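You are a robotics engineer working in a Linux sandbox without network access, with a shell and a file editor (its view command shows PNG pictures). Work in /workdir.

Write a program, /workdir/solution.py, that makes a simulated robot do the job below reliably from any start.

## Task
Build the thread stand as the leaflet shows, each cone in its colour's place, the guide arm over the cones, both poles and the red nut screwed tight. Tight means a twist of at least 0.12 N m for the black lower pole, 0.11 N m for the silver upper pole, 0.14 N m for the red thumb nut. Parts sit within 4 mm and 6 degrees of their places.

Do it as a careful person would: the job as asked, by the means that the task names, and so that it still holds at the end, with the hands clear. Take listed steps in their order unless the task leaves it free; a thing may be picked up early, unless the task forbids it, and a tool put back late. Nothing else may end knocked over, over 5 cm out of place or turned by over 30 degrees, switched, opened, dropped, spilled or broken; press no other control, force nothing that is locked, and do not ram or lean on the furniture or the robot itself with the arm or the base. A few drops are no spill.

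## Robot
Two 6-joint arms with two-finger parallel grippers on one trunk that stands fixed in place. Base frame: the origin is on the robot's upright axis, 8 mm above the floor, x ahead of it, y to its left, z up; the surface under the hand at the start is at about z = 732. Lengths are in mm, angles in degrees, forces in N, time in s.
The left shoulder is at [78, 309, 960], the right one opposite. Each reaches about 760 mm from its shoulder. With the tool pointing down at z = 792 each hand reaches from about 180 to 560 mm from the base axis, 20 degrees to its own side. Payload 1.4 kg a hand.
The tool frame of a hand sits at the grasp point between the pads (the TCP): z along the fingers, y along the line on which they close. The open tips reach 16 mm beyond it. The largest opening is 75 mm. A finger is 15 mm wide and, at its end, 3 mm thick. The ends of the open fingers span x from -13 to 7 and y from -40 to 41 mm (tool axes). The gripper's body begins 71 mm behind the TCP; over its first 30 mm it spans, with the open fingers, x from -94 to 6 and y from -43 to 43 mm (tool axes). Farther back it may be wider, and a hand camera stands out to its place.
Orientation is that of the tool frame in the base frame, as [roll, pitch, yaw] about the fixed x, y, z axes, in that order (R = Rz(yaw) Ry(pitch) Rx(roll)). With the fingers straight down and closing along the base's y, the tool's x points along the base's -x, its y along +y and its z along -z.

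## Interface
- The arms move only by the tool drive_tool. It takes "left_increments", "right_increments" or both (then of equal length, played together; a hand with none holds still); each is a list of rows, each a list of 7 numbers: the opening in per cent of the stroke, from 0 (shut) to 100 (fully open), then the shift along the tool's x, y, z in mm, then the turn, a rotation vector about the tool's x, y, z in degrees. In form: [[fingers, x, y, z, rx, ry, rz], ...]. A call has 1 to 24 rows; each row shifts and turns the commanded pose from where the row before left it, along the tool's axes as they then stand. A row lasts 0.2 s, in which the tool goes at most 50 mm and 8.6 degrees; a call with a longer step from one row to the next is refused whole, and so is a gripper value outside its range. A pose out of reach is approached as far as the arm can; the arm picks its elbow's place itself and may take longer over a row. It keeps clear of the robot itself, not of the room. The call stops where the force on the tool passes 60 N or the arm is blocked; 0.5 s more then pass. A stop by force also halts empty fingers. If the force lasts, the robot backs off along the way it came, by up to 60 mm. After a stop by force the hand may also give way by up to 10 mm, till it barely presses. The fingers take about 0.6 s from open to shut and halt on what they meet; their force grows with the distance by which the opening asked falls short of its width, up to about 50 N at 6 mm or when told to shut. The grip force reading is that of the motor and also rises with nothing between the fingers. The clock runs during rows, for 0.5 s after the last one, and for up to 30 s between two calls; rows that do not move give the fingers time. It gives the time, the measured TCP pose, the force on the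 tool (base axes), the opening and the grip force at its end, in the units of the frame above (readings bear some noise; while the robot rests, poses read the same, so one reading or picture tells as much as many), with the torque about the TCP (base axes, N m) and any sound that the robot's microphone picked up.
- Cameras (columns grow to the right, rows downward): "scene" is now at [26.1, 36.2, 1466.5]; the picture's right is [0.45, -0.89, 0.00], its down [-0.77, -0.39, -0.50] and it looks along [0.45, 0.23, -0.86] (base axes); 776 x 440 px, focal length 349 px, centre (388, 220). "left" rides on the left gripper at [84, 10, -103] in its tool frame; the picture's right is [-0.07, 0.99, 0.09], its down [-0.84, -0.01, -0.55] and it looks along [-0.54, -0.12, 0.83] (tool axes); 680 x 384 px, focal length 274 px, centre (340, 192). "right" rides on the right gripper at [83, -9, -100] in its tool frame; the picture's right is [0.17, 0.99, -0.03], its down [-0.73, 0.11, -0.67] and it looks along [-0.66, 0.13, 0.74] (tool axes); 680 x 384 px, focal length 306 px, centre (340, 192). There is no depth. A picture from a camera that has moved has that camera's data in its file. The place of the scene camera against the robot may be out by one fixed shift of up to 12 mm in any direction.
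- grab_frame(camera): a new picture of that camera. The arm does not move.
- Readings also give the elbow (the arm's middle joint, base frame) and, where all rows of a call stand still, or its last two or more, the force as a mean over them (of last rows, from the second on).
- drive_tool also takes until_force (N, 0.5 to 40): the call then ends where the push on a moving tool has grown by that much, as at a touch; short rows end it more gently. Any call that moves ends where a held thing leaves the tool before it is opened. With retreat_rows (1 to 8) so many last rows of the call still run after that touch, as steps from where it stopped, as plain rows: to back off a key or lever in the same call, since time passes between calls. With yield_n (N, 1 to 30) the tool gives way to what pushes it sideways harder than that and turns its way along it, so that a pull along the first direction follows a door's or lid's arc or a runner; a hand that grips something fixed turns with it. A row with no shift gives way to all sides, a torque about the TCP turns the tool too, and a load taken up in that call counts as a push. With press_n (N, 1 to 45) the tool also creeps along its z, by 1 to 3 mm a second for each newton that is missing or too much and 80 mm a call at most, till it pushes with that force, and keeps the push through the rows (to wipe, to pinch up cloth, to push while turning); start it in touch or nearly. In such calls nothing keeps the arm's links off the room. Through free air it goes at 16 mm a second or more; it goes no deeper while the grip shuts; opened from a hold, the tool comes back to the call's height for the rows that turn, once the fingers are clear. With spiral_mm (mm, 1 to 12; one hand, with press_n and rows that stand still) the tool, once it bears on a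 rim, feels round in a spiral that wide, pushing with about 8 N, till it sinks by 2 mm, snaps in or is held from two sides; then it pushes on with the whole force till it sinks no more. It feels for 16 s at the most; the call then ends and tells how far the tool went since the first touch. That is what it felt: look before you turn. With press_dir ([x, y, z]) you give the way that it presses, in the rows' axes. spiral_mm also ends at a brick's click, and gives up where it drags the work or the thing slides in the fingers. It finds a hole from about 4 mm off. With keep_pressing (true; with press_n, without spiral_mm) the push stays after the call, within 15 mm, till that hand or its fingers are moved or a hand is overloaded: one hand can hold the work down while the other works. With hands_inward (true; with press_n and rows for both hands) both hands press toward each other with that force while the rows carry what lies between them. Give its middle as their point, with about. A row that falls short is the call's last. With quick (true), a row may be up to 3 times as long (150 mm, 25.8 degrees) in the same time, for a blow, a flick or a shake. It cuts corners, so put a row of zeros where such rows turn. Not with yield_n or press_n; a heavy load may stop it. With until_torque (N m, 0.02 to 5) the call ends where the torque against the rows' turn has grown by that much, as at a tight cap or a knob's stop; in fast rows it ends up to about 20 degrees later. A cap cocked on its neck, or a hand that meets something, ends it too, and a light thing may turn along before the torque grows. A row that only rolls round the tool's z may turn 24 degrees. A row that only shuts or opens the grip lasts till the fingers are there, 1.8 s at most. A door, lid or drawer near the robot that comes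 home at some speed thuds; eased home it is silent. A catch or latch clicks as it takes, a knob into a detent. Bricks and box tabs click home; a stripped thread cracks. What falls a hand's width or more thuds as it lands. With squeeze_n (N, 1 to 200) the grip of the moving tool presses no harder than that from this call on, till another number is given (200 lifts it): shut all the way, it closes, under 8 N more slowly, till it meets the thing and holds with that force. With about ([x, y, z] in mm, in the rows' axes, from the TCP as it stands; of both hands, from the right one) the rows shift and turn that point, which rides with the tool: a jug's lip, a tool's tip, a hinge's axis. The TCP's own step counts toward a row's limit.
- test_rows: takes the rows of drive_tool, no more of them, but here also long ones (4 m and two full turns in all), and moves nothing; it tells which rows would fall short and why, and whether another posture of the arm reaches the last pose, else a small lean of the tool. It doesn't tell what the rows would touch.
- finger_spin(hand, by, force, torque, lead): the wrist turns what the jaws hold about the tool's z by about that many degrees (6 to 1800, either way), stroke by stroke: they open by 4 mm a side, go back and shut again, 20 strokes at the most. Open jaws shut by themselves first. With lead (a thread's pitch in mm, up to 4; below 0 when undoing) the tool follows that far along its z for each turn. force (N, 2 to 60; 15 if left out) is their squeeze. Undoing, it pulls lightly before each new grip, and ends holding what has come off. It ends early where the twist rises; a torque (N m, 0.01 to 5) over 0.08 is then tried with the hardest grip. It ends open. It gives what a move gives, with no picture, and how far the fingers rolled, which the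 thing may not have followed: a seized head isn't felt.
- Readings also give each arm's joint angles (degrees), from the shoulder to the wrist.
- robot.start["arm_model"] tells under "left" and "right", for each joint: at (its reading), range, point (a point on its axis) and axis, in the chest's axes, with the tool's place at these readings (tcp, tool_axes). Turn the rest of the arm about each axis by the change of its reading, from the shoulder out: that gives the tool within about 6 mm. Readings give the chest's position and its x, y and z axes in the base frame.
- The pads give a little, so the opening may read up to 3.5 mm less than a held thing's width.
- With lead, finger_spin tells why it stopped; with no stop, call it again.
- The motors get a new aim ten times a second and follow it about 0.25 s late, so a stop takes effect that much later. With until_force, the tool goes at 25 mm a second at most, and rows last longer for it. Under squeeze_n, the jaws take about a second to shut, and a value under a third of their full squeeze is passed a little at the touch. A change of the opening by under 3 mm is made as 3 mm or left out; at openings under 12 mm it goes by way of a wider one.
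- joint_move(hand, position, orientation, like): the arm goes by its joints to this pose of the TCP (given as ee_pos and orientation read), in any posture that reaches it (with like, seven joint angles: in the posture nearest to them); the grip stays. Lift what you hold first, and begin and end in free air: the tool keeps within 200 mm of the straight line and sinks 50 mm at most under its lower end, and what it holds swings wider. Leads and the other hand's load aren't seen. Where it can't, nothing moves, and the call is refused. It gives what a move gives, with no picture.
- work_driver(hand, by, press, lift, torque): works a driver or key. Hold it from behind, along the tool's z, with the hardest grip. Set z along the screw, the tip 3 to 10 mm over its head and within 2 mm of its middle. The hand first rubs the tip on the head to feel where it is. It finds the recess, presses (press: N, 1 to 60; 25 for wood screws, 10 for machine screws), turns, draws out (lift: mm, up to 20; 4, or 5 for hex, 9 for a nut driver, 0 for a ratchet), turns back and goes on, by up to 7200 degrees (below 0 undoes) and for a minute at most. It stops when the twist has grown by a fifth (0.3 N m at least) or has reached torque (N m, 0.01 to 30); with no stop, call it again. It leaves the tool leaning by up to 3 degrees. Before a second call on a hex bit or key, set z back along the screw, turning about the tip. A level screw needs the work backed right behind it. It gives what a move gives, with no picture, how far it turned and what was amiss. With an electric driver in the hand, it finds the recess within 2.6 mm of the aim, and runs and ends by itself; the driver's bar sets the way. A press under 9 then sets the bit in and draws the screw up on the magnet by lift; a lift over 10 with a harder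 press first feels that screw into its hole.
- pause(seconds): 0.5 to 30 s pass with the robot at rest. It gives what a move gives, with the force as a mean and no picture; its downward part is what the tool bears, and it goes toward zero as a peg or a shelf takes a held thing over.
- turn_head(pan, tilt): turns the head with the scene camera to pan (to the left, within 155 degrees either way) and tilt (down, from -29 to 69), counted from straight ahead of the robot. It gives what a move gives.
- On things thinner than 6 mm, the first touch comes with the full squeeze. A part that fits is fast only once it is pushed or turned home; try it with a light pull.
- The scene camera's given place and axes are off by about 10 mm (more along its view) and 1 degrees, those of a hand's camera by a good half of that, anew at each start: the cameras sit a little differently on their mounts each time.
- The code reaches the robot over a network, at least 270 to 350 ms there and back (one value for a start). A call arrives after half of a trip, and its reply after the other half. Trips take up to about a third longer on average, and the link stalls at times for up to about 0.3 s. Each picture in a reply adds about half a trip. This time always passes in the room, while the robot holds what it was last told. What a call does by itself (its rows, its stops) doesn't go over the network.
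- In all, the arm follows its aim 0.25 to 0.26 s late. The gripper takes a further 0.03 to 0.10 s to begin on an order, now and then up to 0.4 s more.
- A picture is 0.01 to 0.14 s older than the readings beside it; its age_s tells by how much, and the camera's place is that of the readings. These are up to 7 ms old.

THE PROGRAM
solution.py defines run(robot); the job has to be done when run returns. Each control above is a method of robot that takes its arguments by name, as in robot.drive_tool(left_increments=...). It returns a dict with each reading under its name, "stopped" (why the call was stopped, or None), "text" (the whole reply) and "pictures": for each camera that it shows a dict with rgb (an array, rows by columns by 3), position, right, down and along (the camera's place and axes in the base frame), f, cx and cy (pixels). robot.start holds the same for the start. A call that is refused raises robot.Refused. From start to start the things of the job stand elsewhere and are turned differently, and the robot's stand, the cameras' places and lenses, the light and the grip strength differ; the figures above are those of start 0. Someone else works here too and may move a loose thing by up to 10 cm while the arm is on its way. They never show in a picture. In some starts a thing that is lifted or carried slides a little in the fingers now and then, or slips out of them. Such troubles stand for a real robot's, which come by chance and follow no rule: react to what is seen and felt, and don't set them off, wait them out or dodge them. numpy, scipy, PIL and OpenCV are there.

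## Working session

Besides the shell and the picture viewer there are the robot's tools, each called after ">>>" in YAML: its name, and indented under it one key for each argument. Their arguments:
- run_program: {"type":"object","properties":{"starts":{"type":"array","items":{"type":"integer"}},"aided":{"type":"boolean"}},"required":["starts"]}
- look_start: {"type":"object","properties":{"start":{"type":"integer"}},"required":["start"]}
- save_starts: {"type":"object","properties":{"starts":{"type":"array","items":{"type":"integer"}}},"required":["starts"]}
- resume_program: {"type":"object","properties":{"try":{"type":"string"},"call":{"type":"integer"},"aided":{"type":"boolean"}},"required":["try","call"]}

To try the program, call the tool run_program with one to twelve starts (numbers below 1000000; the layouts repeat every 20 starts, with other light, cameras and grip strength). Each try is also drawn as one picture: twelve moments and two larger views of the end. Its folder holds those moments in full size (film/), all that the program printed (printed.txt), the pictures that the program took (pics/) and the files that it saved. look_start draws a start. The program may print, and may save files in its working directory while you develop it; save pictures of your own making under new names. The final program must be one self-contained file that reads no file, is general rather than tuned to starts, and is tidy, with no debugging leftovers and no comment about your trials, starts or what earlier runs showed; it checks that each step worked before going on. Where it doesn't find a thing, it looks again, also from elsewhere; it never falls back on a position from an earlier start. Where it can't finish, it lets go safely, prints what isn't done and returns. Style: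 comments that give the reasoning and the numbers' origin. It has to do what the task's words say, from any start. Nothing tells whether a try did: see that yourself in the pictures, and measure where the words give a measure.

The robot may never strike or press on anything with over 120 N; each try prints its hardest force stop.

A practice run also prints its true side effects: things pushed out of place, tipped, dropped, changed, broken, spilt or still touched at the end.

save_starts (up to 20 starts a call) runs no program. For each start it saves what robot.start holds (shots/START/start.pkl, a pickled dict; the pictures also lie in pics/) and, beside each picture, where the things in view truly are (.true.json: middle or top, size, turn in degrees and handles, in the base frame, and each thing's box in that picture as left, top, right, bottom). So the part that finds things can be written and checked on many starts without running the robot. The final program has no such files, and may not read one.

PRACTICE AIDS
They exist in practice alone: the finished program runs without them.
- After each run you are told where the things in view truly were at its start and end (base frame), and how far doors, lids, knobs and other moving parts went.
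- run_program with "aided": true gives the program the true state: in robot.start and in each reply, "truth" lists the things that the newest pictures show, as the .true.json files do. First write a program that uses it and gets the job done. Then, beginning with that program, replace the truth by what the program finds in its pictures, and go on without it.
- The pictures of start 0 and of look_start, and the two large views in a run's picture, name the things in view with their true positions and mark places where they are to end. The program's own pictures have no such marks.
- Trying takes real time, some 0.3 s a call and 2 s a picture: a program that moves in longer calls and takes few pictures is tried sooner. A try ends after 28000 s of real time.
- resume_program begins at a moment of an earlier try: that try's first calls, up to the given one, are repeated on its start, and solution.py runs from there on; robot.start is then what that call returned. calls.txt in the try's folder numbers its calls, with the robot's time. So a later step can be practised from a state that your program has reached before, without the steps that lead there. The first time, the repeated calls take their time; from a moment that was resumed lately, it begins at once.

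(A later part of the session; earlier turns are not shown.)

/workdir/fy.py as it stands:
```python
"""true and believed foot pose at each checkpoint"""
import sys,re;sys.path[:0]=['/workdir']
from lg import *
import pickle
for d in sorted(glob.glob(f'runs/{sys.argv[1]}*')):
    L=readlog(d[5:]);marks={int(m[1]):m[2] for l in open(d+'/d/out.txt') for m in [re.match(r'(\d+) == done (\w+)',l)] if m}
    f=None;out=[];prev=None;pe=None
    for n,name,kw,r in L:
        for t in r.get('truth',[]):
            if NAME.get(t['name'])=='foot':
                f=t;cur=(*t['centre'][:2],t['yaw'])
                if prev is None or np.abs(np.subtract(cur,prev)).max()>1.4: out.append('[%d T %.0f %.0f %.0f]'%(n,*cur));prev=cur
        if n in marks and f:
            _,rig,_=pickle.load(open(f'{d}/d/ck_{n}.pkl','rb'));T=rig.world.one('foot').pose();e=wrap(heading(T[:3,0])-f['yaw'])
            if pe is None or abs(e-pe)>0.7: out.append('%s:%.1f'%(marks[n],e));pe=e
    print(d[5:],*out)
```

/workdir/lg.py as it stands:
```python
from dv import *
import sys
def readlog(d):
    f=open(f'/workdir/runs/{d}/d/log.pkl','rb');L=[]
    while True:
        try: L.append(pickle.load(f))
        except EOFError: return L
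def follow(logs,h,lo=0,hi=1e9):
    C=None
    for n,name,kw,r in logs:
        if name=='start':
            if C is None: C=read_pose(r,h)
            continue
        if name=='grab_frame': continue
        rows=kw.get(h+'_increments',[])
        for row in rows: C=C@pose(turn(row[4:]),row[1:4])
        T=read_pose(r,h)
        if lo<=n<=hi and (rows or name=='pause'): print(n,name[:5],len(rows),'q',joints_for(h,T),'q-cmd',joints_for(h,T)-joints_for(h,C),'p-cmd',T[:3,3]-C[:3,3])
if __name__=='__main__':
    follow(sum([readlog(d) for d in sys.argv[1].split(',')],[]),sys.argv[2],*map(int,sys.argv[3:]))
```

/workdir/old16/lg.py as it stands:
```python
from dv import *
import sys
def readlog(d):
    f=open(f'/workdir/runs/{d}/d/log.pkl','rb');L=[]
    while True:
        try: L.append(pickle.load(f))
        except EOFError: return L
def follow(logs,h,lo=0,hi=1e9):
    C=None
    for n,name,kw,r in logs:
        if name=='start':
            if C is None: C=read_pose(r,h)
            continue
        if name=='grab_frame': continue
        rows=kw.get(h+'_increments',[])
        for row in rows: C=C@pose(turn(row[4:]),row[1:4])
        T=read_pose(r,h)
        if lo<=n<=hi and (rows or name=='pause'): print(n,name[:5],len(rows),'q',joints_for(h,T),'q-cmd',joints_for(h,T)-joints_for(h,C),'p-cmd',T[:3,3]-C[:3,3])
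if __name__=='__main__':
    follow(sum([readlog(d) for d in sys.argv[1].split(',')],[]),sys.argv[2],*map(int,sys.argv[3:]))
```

```bash
cd /workdir && sed -n 150,330p src/d_world.py && sed -n 272,325p src/c_kin.py && sed -n '/^class Belief/,/^class Arm/p' src/c_kin.py
```

```text
        return (hand_bodies(frames[6], arm.gap if gap is None else gap)
                + [(WRIST, frames[3], 1.0), (FOREARM, frames[2], 1.0), (UPPER_ARM, frames[1], 1.0)])

    def robot_bodies(self, hands=HANDS):
        return [body for hand in hands for body in self.arm_bodies(hand)] + [(TRUNK, np.eye(4), 1.0)]

    def view(self, name, picture):
        read = camera_pose(picture)
        if name == "scene":
            self.head.read = read
        else:
            self.arms[name].moved_to(read @ inv(self.cameras[name].local))
        return View(picture, self.cameras[name])

    def blockers(self, hands=HANDS):
        """All that can hide an edge: (shape, inverse pose, scale, thing or None)."""
        return ([(t.shape, inv(t.pose()), t.scale(), t) for t in self.things]
                + [(shape, inv(T), 1.0, None) for shape, T, _ in self.robot_bodies(hands)])

    def visible(self, P, eye, blockers, owner=None):
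        """Which points the eye sees. Other bodies are grown, since their edges confuse too."""
        seen = np.ones(len(P), bool)
        middle = P.mean(0)
        width, way = norm(P - middle, axis=1).max(), unit(middle - eye)
        for shape, into, scale, thing in blockers:
            local_eye = apply(into, eye) / scale
            to_middle = shape.middle - local_eye
            if shape is HOUSING and norm(to_middle) < 75:
                continue        # the eye's own
            if norm(to_middle) ** 2 - (to_middle @ into[:3, :3] @ way) ** 2 < (shape.radius + 2 * width + 5) ** 2:
                grow = -0.15 if thing is not None and (thing is owner or thing.kind in CARRIERS) else 1.0
                seen &= ~shape.hides(apply(into, P) / scale, local_eye, grow)
        return seen

    def outline(self, view, body, blockers):
        """The body's visible edges, or None if too little of it shows."""
        C, T, scale = view.camera.pose(), body.pose(), body.scale()
        eye = apply(inv(T), C[:3, 3]) / scale
        points, tangents, sure = body.shape.edges(eye, norm(eye - body.shape.middle) / view.f)
        P = apply(T, points * scale)
        # Closer than 65 mm, the model's own errors would be more than a pixel.
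        seen = view.inside(view.project(P, C)) & ((P - C[:3, 3]) @ C[:3, 2] > 65)
        if seen.any():
            seen[seen] = self.visible(P[seen], C[:3, 3], blockers, body)
            body.shown = seen.sum() / max(1, (~body.shape.hides(points, eye, -0.15)).sum())
        return Outline(body, view, points[seen], tangents[seen], sure[seen]) if (seen & sure).sum() >= 8 else None

    def predict(self, view, outlines):
        C, V = view.camera.pose(), view.camera.twists()
        return [outline.predict(C, V) for outline in outlines]

    def search(self, view, outlines, ignore=None):
        """Move the state to where the outlines lie best on edges, within its doubt."""
        belief = self.belief
        uv, normals, J = (np.concatenate(column) for column in zip(*self.predict(view, outlines)))
        some = np.linspace(0, len(uv) - 1, min(len(uv), 160)).astype(int)
        uv, normals, J = uv[some], normals[some], J[some].reshape(2 * len(some), -1)
        # The few ways in which the doubt can shift the picture, and by how many pixels each.
        JP = J @ belief.P
        power, modes = np.linalg.eigh(JP @ J.T)
        keep = np.flatnonzero(power > 0.6 ** 2 * len(uv))[::-1][:6]
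        if not len(keep):
            return
        power, modes = power[keep], modes[:, keep]
        pixels = np.sqrt(power / len(uv))
        maps = view.edge_maps() if ignore is None else view.edge_maps() * ~ignore
        way = np.round(np.arctan2(normals[:, 1], normals[:, 0]) / np.pi * 8).astype(int) % 8

        def merit(tries):
            at = np.clip(np.round(uv + ((tries * np.sqrt(power)) @ modes.T).reshape(len(tries), -1, 2)),
                         0, view.size - 1).astype(int)
            return maps[way, at[..., 1], at[..., 0]].mean(1) - 0.004 * (tries ** 2).sum(1)

        step = 1.5
        while np.prod(2 * np.floor(3.2 * pixels / step) + 1) > 12000:
            step *= 1.1
        tries = np.array(list(itertools.product(*[np.arange(-n, n + 1) * step / p
                                                  for p, n in zip(pixels, np.floor(3.2 * pixels / step))])))
        best = tries[np.argsort(-merit(tries))[:12]]
        random = np.random.default_rng(0)
        for width in step * 0.6 ** np.arange(1, 6):
            near = best[:, None] + random.normal(size=(len(best), 50, len(keep))) * np.minimum(width / pixels, 1)
            near[:, 0] = best
            merits = merit(near.reshape(-1, len(keep))).reshape(len(best), -1)
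            best = near[np.arange(len(best)), merits.argmax(1)]
        belief.x += JP.T @ modes @ (best[merits.max(1).argmax()] / np.sqrt(power))

    def refine(self, view, outlines, prior):
        """Iterated Kalman update from the state prior. Returns the covariance that goes with
        the new state, and which points of each outline lie on edges."""
        belief = self.belief
        for reach in (2.5, 1.8, 1.3, 1.0, 0.8):
            rows, misfits, hits = [], [], []
            for outline, (uv, normals, J) in zip(outlines, self.predict(view, outlines)):
                offset, weight = view.nearest_edges(uv, normals, reach)
                hits.append((np.abs(offset) < 1.1) & (weight > 0))
                weight = np.sqrt(weight * min(1, 80 / len(uv))) / (1 + (1.5 * offset / reach) ** 2) / (0.5 * reach)
                # Edge errors aren't independent: the model is good to 0.2 mm, and steel mirrors what is
                # behind it, so a whole outline may be shifted, swollen or tapered. Take that part out.
                distance = norm(apply(outline.body.pose(), outline.points.mean(0)) - view.camera.pose()[:3, 3])
                outward = (uv - uv.mean(0)) / (norm(uv.std(0)) + 1e-6)
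                swell = np.sign((outward * normals).sum(1, keepdims=True)) * (2.5 if outline.body.kind in STEEL else 1)
                common = np.c_[normals, swell, swell * outward]
                u, s, _ = np.linalg.svd(common * weight[:, None] * np.hypot(0.15, 0.15 * view.f / distance), False)
                block = np.c_[np.einsum("ni,nij->nj", normals, J), offset] * weight[:, None]
                block -= u @ ((1 - 1 / np.sqrt(1 + s * s))[:, None] * (u.T @ block))
                rows.append(block[:, :-1])
                misfits.append(block[:, -1])
            H, misfit = np.vstack(rows), np.concatenate(misfits)
            used = np.flatnonzero(H.any(0) & (belief.P.diagonal() > 0))
            H, P = H[:, used], belief.P[used]
            information = H.T @ H
            gain = np.linalg.solve(np.eye(len(used)) + P[:, used] @ information, P).T
            belief.x = prior + gain @ H.T @ (misfit + H @ (belief.x - prior)[used])
        P = belief.P - gain @ information @ P
        return (P + P.T) / 2, hits

    def fit(self, view, bodies, blockers, accept=None, ignore=None):
        """Fit bodies to a picture together, and keep what is learnt from those that match."""
        belief, prior = self.belief, self.belief.x.copy()
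        outlines = [o for o in (self.outline(view, body, blockers) for body in bodies) if o]
        if not outlines:
            return []
        self.search(view, outlines, ignore)
        while outlines:
            P, hits = self.refine(view, outlines, prior)
            for outline, hit in zip(outlines, hits):
                outline.body.match, outline.body.support = hit[outline.sure].mean(), hit.mean()
            good = [o for o in outlines if o.body.match >= self.FOUND and (accept is None or accept(o.body))]
            if len(good) == len(outlines):
                belief.P = P
                return [o.body for o in good]
            if sum(min(len(o.points), 60) for o in good) < 0.35 * sum(min(len(o.points), 60) for o in outlines):
                break
            outlines = good
        belief.x = prior
        return []

    def fit_fingers(self, view, hand):
        return len(self.fit(view, [Finger(self.arms[hand], side) for side in FINGERS], [])) == 2

    def fit_camera(self, view, things):
        """Fit well known things together. If most of them don't match, try again with more play in the arm."""
        belief, arm, fits = self.belief, view.camera.parent, []
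        prior = belief.x, belief.P
        for play in (0, 5):
            belief.x, belief.P = prior[0].copy(), prior[1].copy()
            if play:
                arm.strain(play)
            found = self.fit(view, things, self.blockers())
            shown = [t for t in things if t.match is not None and t.parent is not arm]
            share = np.average([t in found for t in shown], weights=[t.shown for t in shown]) if shown else 1
            fits.append((share - 0.04 * play, found, belief.x, belief.P, [(t.match, t.support) for t in things]))
            if share > 0.65 or arm is self.head:
                break
        _, found, belief.x, belief.P, matches = max(fits, key=lambda fit: fit[0])
        for thing, match in zip(things, matches):
            thing.match, thing.support = match
        return found

    def track(self, view):
        """Fit a picture to the known things: the well known ones together, which fixes the
        camera, then each doubtful one by itself. Returns those that were found."""
        belief = self.belief
        for thing in self.things:
            thing.shown, thing.match = 0.0, None
            if thing.parent is self.table:
                thing.loosen(lying(0.04, 0.01 * (thing.kind in CARRIERS), 0))
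        steady = [t for t in self.things if t.steady or t.root() is not t and not t.built
                  or t.parent is self.table and self.unseen_height and t.kind != "leaflet"]
        found = self.fit_camera(view, steady)
        for thing in sorted(self.things, key=lambda t: -t.shape.radius):
            if thing not in steady and thing.kind != "leaflet":
                found += self.fit(view, [thing], self.blockers(), lambda t: has_colour(self, view, t))
        for thing in self.things:
            thing.local = nudged(thing.local, belief.x[thing.index])
            belief.x[thing.index] = 0
            thing.steady |= thing in found and view.camera.parent is not self.head
        return found

    def root(self):
        return self.parent.root() if isinstance(self.parent, Thing) else self

    def point(self, local):
        return apply(self.pose(), np.multiply(local, self.scale()))

    def put(self, parent, local, spread):
        self.parent, self.local, self.steady, self.examined = parent, local, False, False
        if isinstance(parent, Thing):
            self.local = pose(local[:3, :3], local[:3, 3] / self.scale())
        self.belief.reset(self.index, 0, spread)

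    def loosen(self, spread):
        self.belief.loosen(self.index, spread)

    def doubt(self, pivot, shift, tilt):
        """Independent errors of the pose, as columns: shifts, and turns about a pivot in the parent's frame."""
        errors = np.diag(np.r_[shift, tilt].astype(float))
        errors[:3, 3:] = np.cross(np.diag(tilt) * RAD, self.relative()[:3, 3] - pivot).T
        return errors

    def leeway(self):
        """How it may have moved unnoticed. In a hand it slides down or pivots between the pads;
        on a pin or in a hole it rocks, and the guide arm swings."""
        if isinstance(self.parent, Arm):
            slide = np.r_[3 * self.parent.pose()[2, :3], 0, 0, 0]
            return np.c_[self.doubt(Z * 8, (1.2, 0.2, 1.2), (0.5, 4, 0.5)), slide]
        if isinstance(self.parent, Thing):
            pivot = apply(self.relative(), self.axis)
            return self.doubt(pivot, (0.5, 0.5, 1.5), (1.5, 1.5, 5 * (self.kind == "guide arm")))
        return np.diag(lying(3, 4 * (self.spread()[5] > 0)))

    def spread(self):
        return np.sqrt(np.maximum(self.belief.P[self.index, self.index], 0))


class Finger:
    """Rides on the tool; its outline in a picture shows where the camera sits on the hand."""
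    size, kind = None, "finger"

    def __init__(self, arm, side):
        self.arm, self.side, self.shape, self.twists = arm, side, FINGERS[side], arm.twists

    def pose(self):
        return self.arm.pose() @ pose(p=Y * self.side * self.arm.gap / 2)

    def scale(self):
        return 1.0


def lying(shift, spin=0.0, height=0.1, tilt=0.0):
    """Standard deviations for a thing that rests on a level face."""
    return [shift, shift, height, tilt, tilt, spin]
class Belief:
    SIZE = 270

    def __init__(self):
        self.x, self.P = np.zeros(self.SIZE), np.zeros((self.SIZE, self.SIZE))
        self.free = list(range(self.SIZE))

    def add(self, mean, spread):
        index = np.array([self.free.pop(0) for _ in spread])
        self.reset(index, mean, spread)
        return index

    def reset(self, index, mean, spread):
        self.x[index], self.P[index, :], self.P[:, index] = mean, 0, 0
        self.loosen(index, spread)

    def loosen(self, index, spread):
        """Add doubt: standard deviations, or a matrix whose columns are independent errors."""
        spread = np.diag(spread) if np.ndim(spread) == 1 else np.asarray(spread)
        self.P[np.ix_(index, index)] += spread @ spread.T

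    def twists(self, *blocks):
        V = np.zeros((6, self.SIZE))
        for index, columns in blocks:
            V[:, index] = columns
        return V


class Table:
    def __init__(self, belief):
        self.belief = belief
        self.index = belief.add([738.0], [8.0])     # "about 732", and the stand differs by a centimetre

    def pose(self):
        return pose(p=Z * self.belief.x[self.index])

    def twists(self):
        return self.belief.twists((self.index, np.eye(6)[:, 2:3]))


class Head:
    def __init__(self, belief):
        self.belief, self.read = belief, np.eye(4)
        self.index = belief.add(0, [5.0] * 3)       # the task's fixed shift of up to 12 mm

    def pose(self):
        return shifted(self.read, self.belief.x[self.index])

    def twists(self):
        return self.belief.twists((self.index, np.eye(6)[:, :3]))


class Arm:
```

```bash
cd /workdir && for d in runs/027_* runs/029_*; do echo -n "${d:5} "; sed -n '/== done 19/,/== done 20/p' $d/d/out.txt | grep -E "lower|stir|rest|Hold" | sed -E 's/^[0-9]+ +//; s/ m [0-9.]+ F.*//; s/guide arm.*hand=(.[a-z]+.).*pitch=([0-9]+), side=(-?[0-9]+).*/\1 p\2 s\3/; s/\[ *(-?[0-9]+\.[0-9]?)[0-9]* +(-?[0-9]+\.[0-9]?)[0-9]* +(-?[0-9]+\.[0-9]?)[0-9]* *\]/[\1 \2 \3]/' | tr '\n' ';' | cut -c1-420; echo; done; python3 fy.py 027; sed -n '/== done 16/,/== done 18/p' runs/029_start316/d/out.txt | cut -c1-130
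```

```text
027_start129 'left' p48 s60;lower 6 [-0.4 -0.3 -4.9];lower 16 [-0.1 -0.5 -15.3];lower 32 [0.3 0.6 -28.1];rest [0.2 0.0 -27.2];

027_start134 'left' p51 s30;lower 6 [-0.6 -0.4 -9.3];lower 17 [-0.3 -0.6 -21.0];lower 33 [0.4 0.4 -28.2];stir 33 [0.5 0.2 -28.9];rest [1.4 0.0 -28.9];

027_start136 'left' p54 s70;aside eyelet [309.4 15.9 741.8] Hold(hand='right', height=9.5, bite=0, pitch=36, side=None) [[  0.     0.     1.  ];'right' p42 s130;lower 6 [1.3 0.3 -2.5];stir 6 [1.3 1.7 -1.7];rest [1.9 2.2 3.4];lower 6 [0.8 1.1 -4.9];lower 16 [0.6 1.3 -18.5];lower 32 [0.2 1.6 -27.8];rest [1. 0.2 -28.4];

027_start137 'left' p45 s80;lower 6 [-0.5 0.2 -7.2];lower 17 [-0.3 0.3 -16.0];lower 32 [0.9 -0.9 -28.6];rest [0.1 0. -27.7];

027_start200 'left' p36 s60;lower 6 [0.0 0.5 -6.4];lower 17 [0.3 1.0 -17.7];lower 32 [1.3 0.5 -28.7];rest [0.1 -0.2 -28.6];

027_start202 'left' p36 s220;'left' p36 s100;lower 6 [0.3 0.2 -6.0];lower 16 [0.3 0.5 -15.5];lower 32 [0.4 -0.7 -27.8];rest [0.0 -0.0 -28.3];

027_start204 'left' p45 s30;lower 6 [-0.6 -0.9 -9.5];lower 16 [-0.2 -0.8 -19.8];lower 32 [0.7 0.1 -27.5];rest [0.8 -0.2 -25.6];

027_start7 'left' p42 s50;lower 6 [0.0 -0.0 -7.6];lower 17 [0. 0.1 -19.3];lower 33 [0.9 0.3 -28.9];rest [0.4 -0.2 -29.8];

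029_start307 'left' p42 s50;lower 6 [-0.2 -0.3 -6.1];lower 17 [-0.4 -0.7 -17.7];lower 33 [0.2 -0.0 -29.6];rest [0.2 -0.1 -29.6];

029_start309 'left' p51 s60;'left' p51 s60;lower 6 [-0.9 -0.4 -10.4];lower 16 [-0.3 -0.5 -13.2];lower 32 [7.5 0.3 -16.0];stir 24 [3.3 4.0 -26.9];rest [5.0 -0.0 -27.6];

029_start313 'left' p48 s90;lower 6 [-0.0 -0.5 -4.9];lower 17 [0.1 -0.3 -16.5];lower 33 [0.6 0.4 -28.5];rest [0.7 1.6 -27.2];

029_start314 'left' p51 s30;lower 6 [-0.1 0.1 -7.2];lower 17 [0.7 -0.2 -12.5];lower 33 [0.3 -1.2 -30.0];rest [0.6 -0.3 -29.2];

029_start315 'left' p51 s90;lower 6 [-1.0 -0.4 -9.1];lower 17 [-0.4 0.3 -21.5];lower 33 [0.3 -0.4 -28.6];rest [0.0 -0.3 -28.3];

029_start316 aside eyelet [294.0 6.6 741.5] Hold(hand='right', height=9.5, bite=0, pitch=36, side=None) [[  0.     0.     1.  ];'right' p45 s140;lower 6 [3.7 -0.3 0.8];stir 6 [4.3 1.0 0.8];rest [11.1 3.7 1.0];lower 6 [-1.9 0.5 -5.2];lower 16 [-2.4 0.1 -17.0];lower 32 [-3. 0.7 -28.2];rest [-0.9 -0.2 -28.5];

029_start317 'left' p45 s80;lower 6 [-0.5 0.3 -6.0];lower 17 [-0.1 1.1 -17.7];lower 32 [0.4 -0.7 -28.0];rest [-0.0 -0.3 -28.0];

029_start318 'left' p48 s90;lower 6 [0.1 -0.1 -6.2];lower 16 [0.3 0. -16.2];lower 32 [0.6 -0.0 -28.3];rest [0.1 -0.4 -28.3];

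029_start319 'left' p42 s50;lower 6 [-0.1 0.1 -5.1];lower 17 [0.2 0.3 -18.0];lower 33 [0.8 -0.1 -28.7];rest [0.5 0.3 -27.7];

029_start320 'left' p36 s60;lower 6 [0.1 0.6 -6.2];lower 17 [0.5 0.8 -17.7];lower 32 [1.0 0.1 -28.3];rest [0.4 -0.5 -29.0];

027_start129 [101 T 545 16 -82] 4:0.3
027_start134 [310 T 602 146 -41] 8:-0.3
027_start136 [97 T 527 -46 -94] 4:0.7
027_start137 [97 T 570 189 -90] 4:-1.1 24:-0.2
027_start200 [708 T 529 178 -60] 18:-0.7
027_start202 [372 T 493 182 -91] 10:-1.4
027_start204 [342 T 501 34 -77] 9:-0.4
027_start7 [357 T 557 170 -51] 9:-0.4
610 == done 16 fit_part cream cone t=1119 real 1010 cpu 105
611 orange cone [345.33 365.2  737.4 ] 23 Hold(hand='right', height=76, bite=9, pitch=66, side=None) True
628 refit orange cone 1.7 mm 0.3 deg 0.63>0.78
635    hover [-0.69 -0.17  3.2 ] m 0.67 F [0.0, -0.8, -3.0] 45.2
636    lower 6 [-0.94 -1.41 -5.06] m 0.67 F [-0.7, -0.3, 2.2] 45.2
637    lower 72 [ -1.59   3.22 -69.77] m 0.67 F [0.3, -0.3, 3.0] 45.2
638    lower 88 [  2.17   3.01 -83.79] m 0.67 F [0.0, -0.8, 4.8] 45.2
640    rest [  2.72   2.74 -83.07] m 0.66 F [-1.5, -0.9, 0.1] 45.2
643    left [ -0.01   0.59 -83.6 ] m 0.56 F [3.4, 0.5, -2.0] 64.2
643 == done 17 fit_part orange cone t=1184 real 1072 cpu 110
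644 upper pole [ 445.91 -286.88  757.88] 3 Hold(hand='right', height=70, bite=11, pitch=36, side=None) True
662 refit upper pole 3.6 mm 1.6 deg 0.29>0.84
666    hover [-0.85 -0.13  3.46] m 0.96 F [6.3, 3.1, 1.0] 13.8
667    lower 6 [ 4.96 -1.    0.37] m 0.96 F [4.7, 3.4, 5.3] 13.8
668    stir 6 [ 5.05 -1.15  0.1 ] m 0.96 F [-7.7, -3.7, -2.1] 13.8
671 refit upper pole 2.5 mm 1.6 deg 0.60>0.94
671    rest [11.77 -4.04  4.83] m 0.93 F [0.0, 0.0, 0.0] 13.8
678    hover [-1.45 -0.03  3.25] m 0.96 F [4.7, 2.1, 0.8] 13.8
679    lower 6 [ 0.28  0.18 -6.4 ] m 0.96 F [8.1, 3.7, 5.5] 13.8
680    lower 9 [ 0.91 -0.34 -7.27] m 0.96 F [5.7, 3.0, 7.0] 13.8
683    rest [ 0.65  0.12 -6.87] m 0.84 F [1.1, 0.6, 4.0] 13.8
687    left [-1.16 -0.05 -6.02] m 0.69 F [2.9, 0.7, -1.2] 32.8
687 == done 18 fit_part upper pole t=1255 real 1179 cpu 118
```

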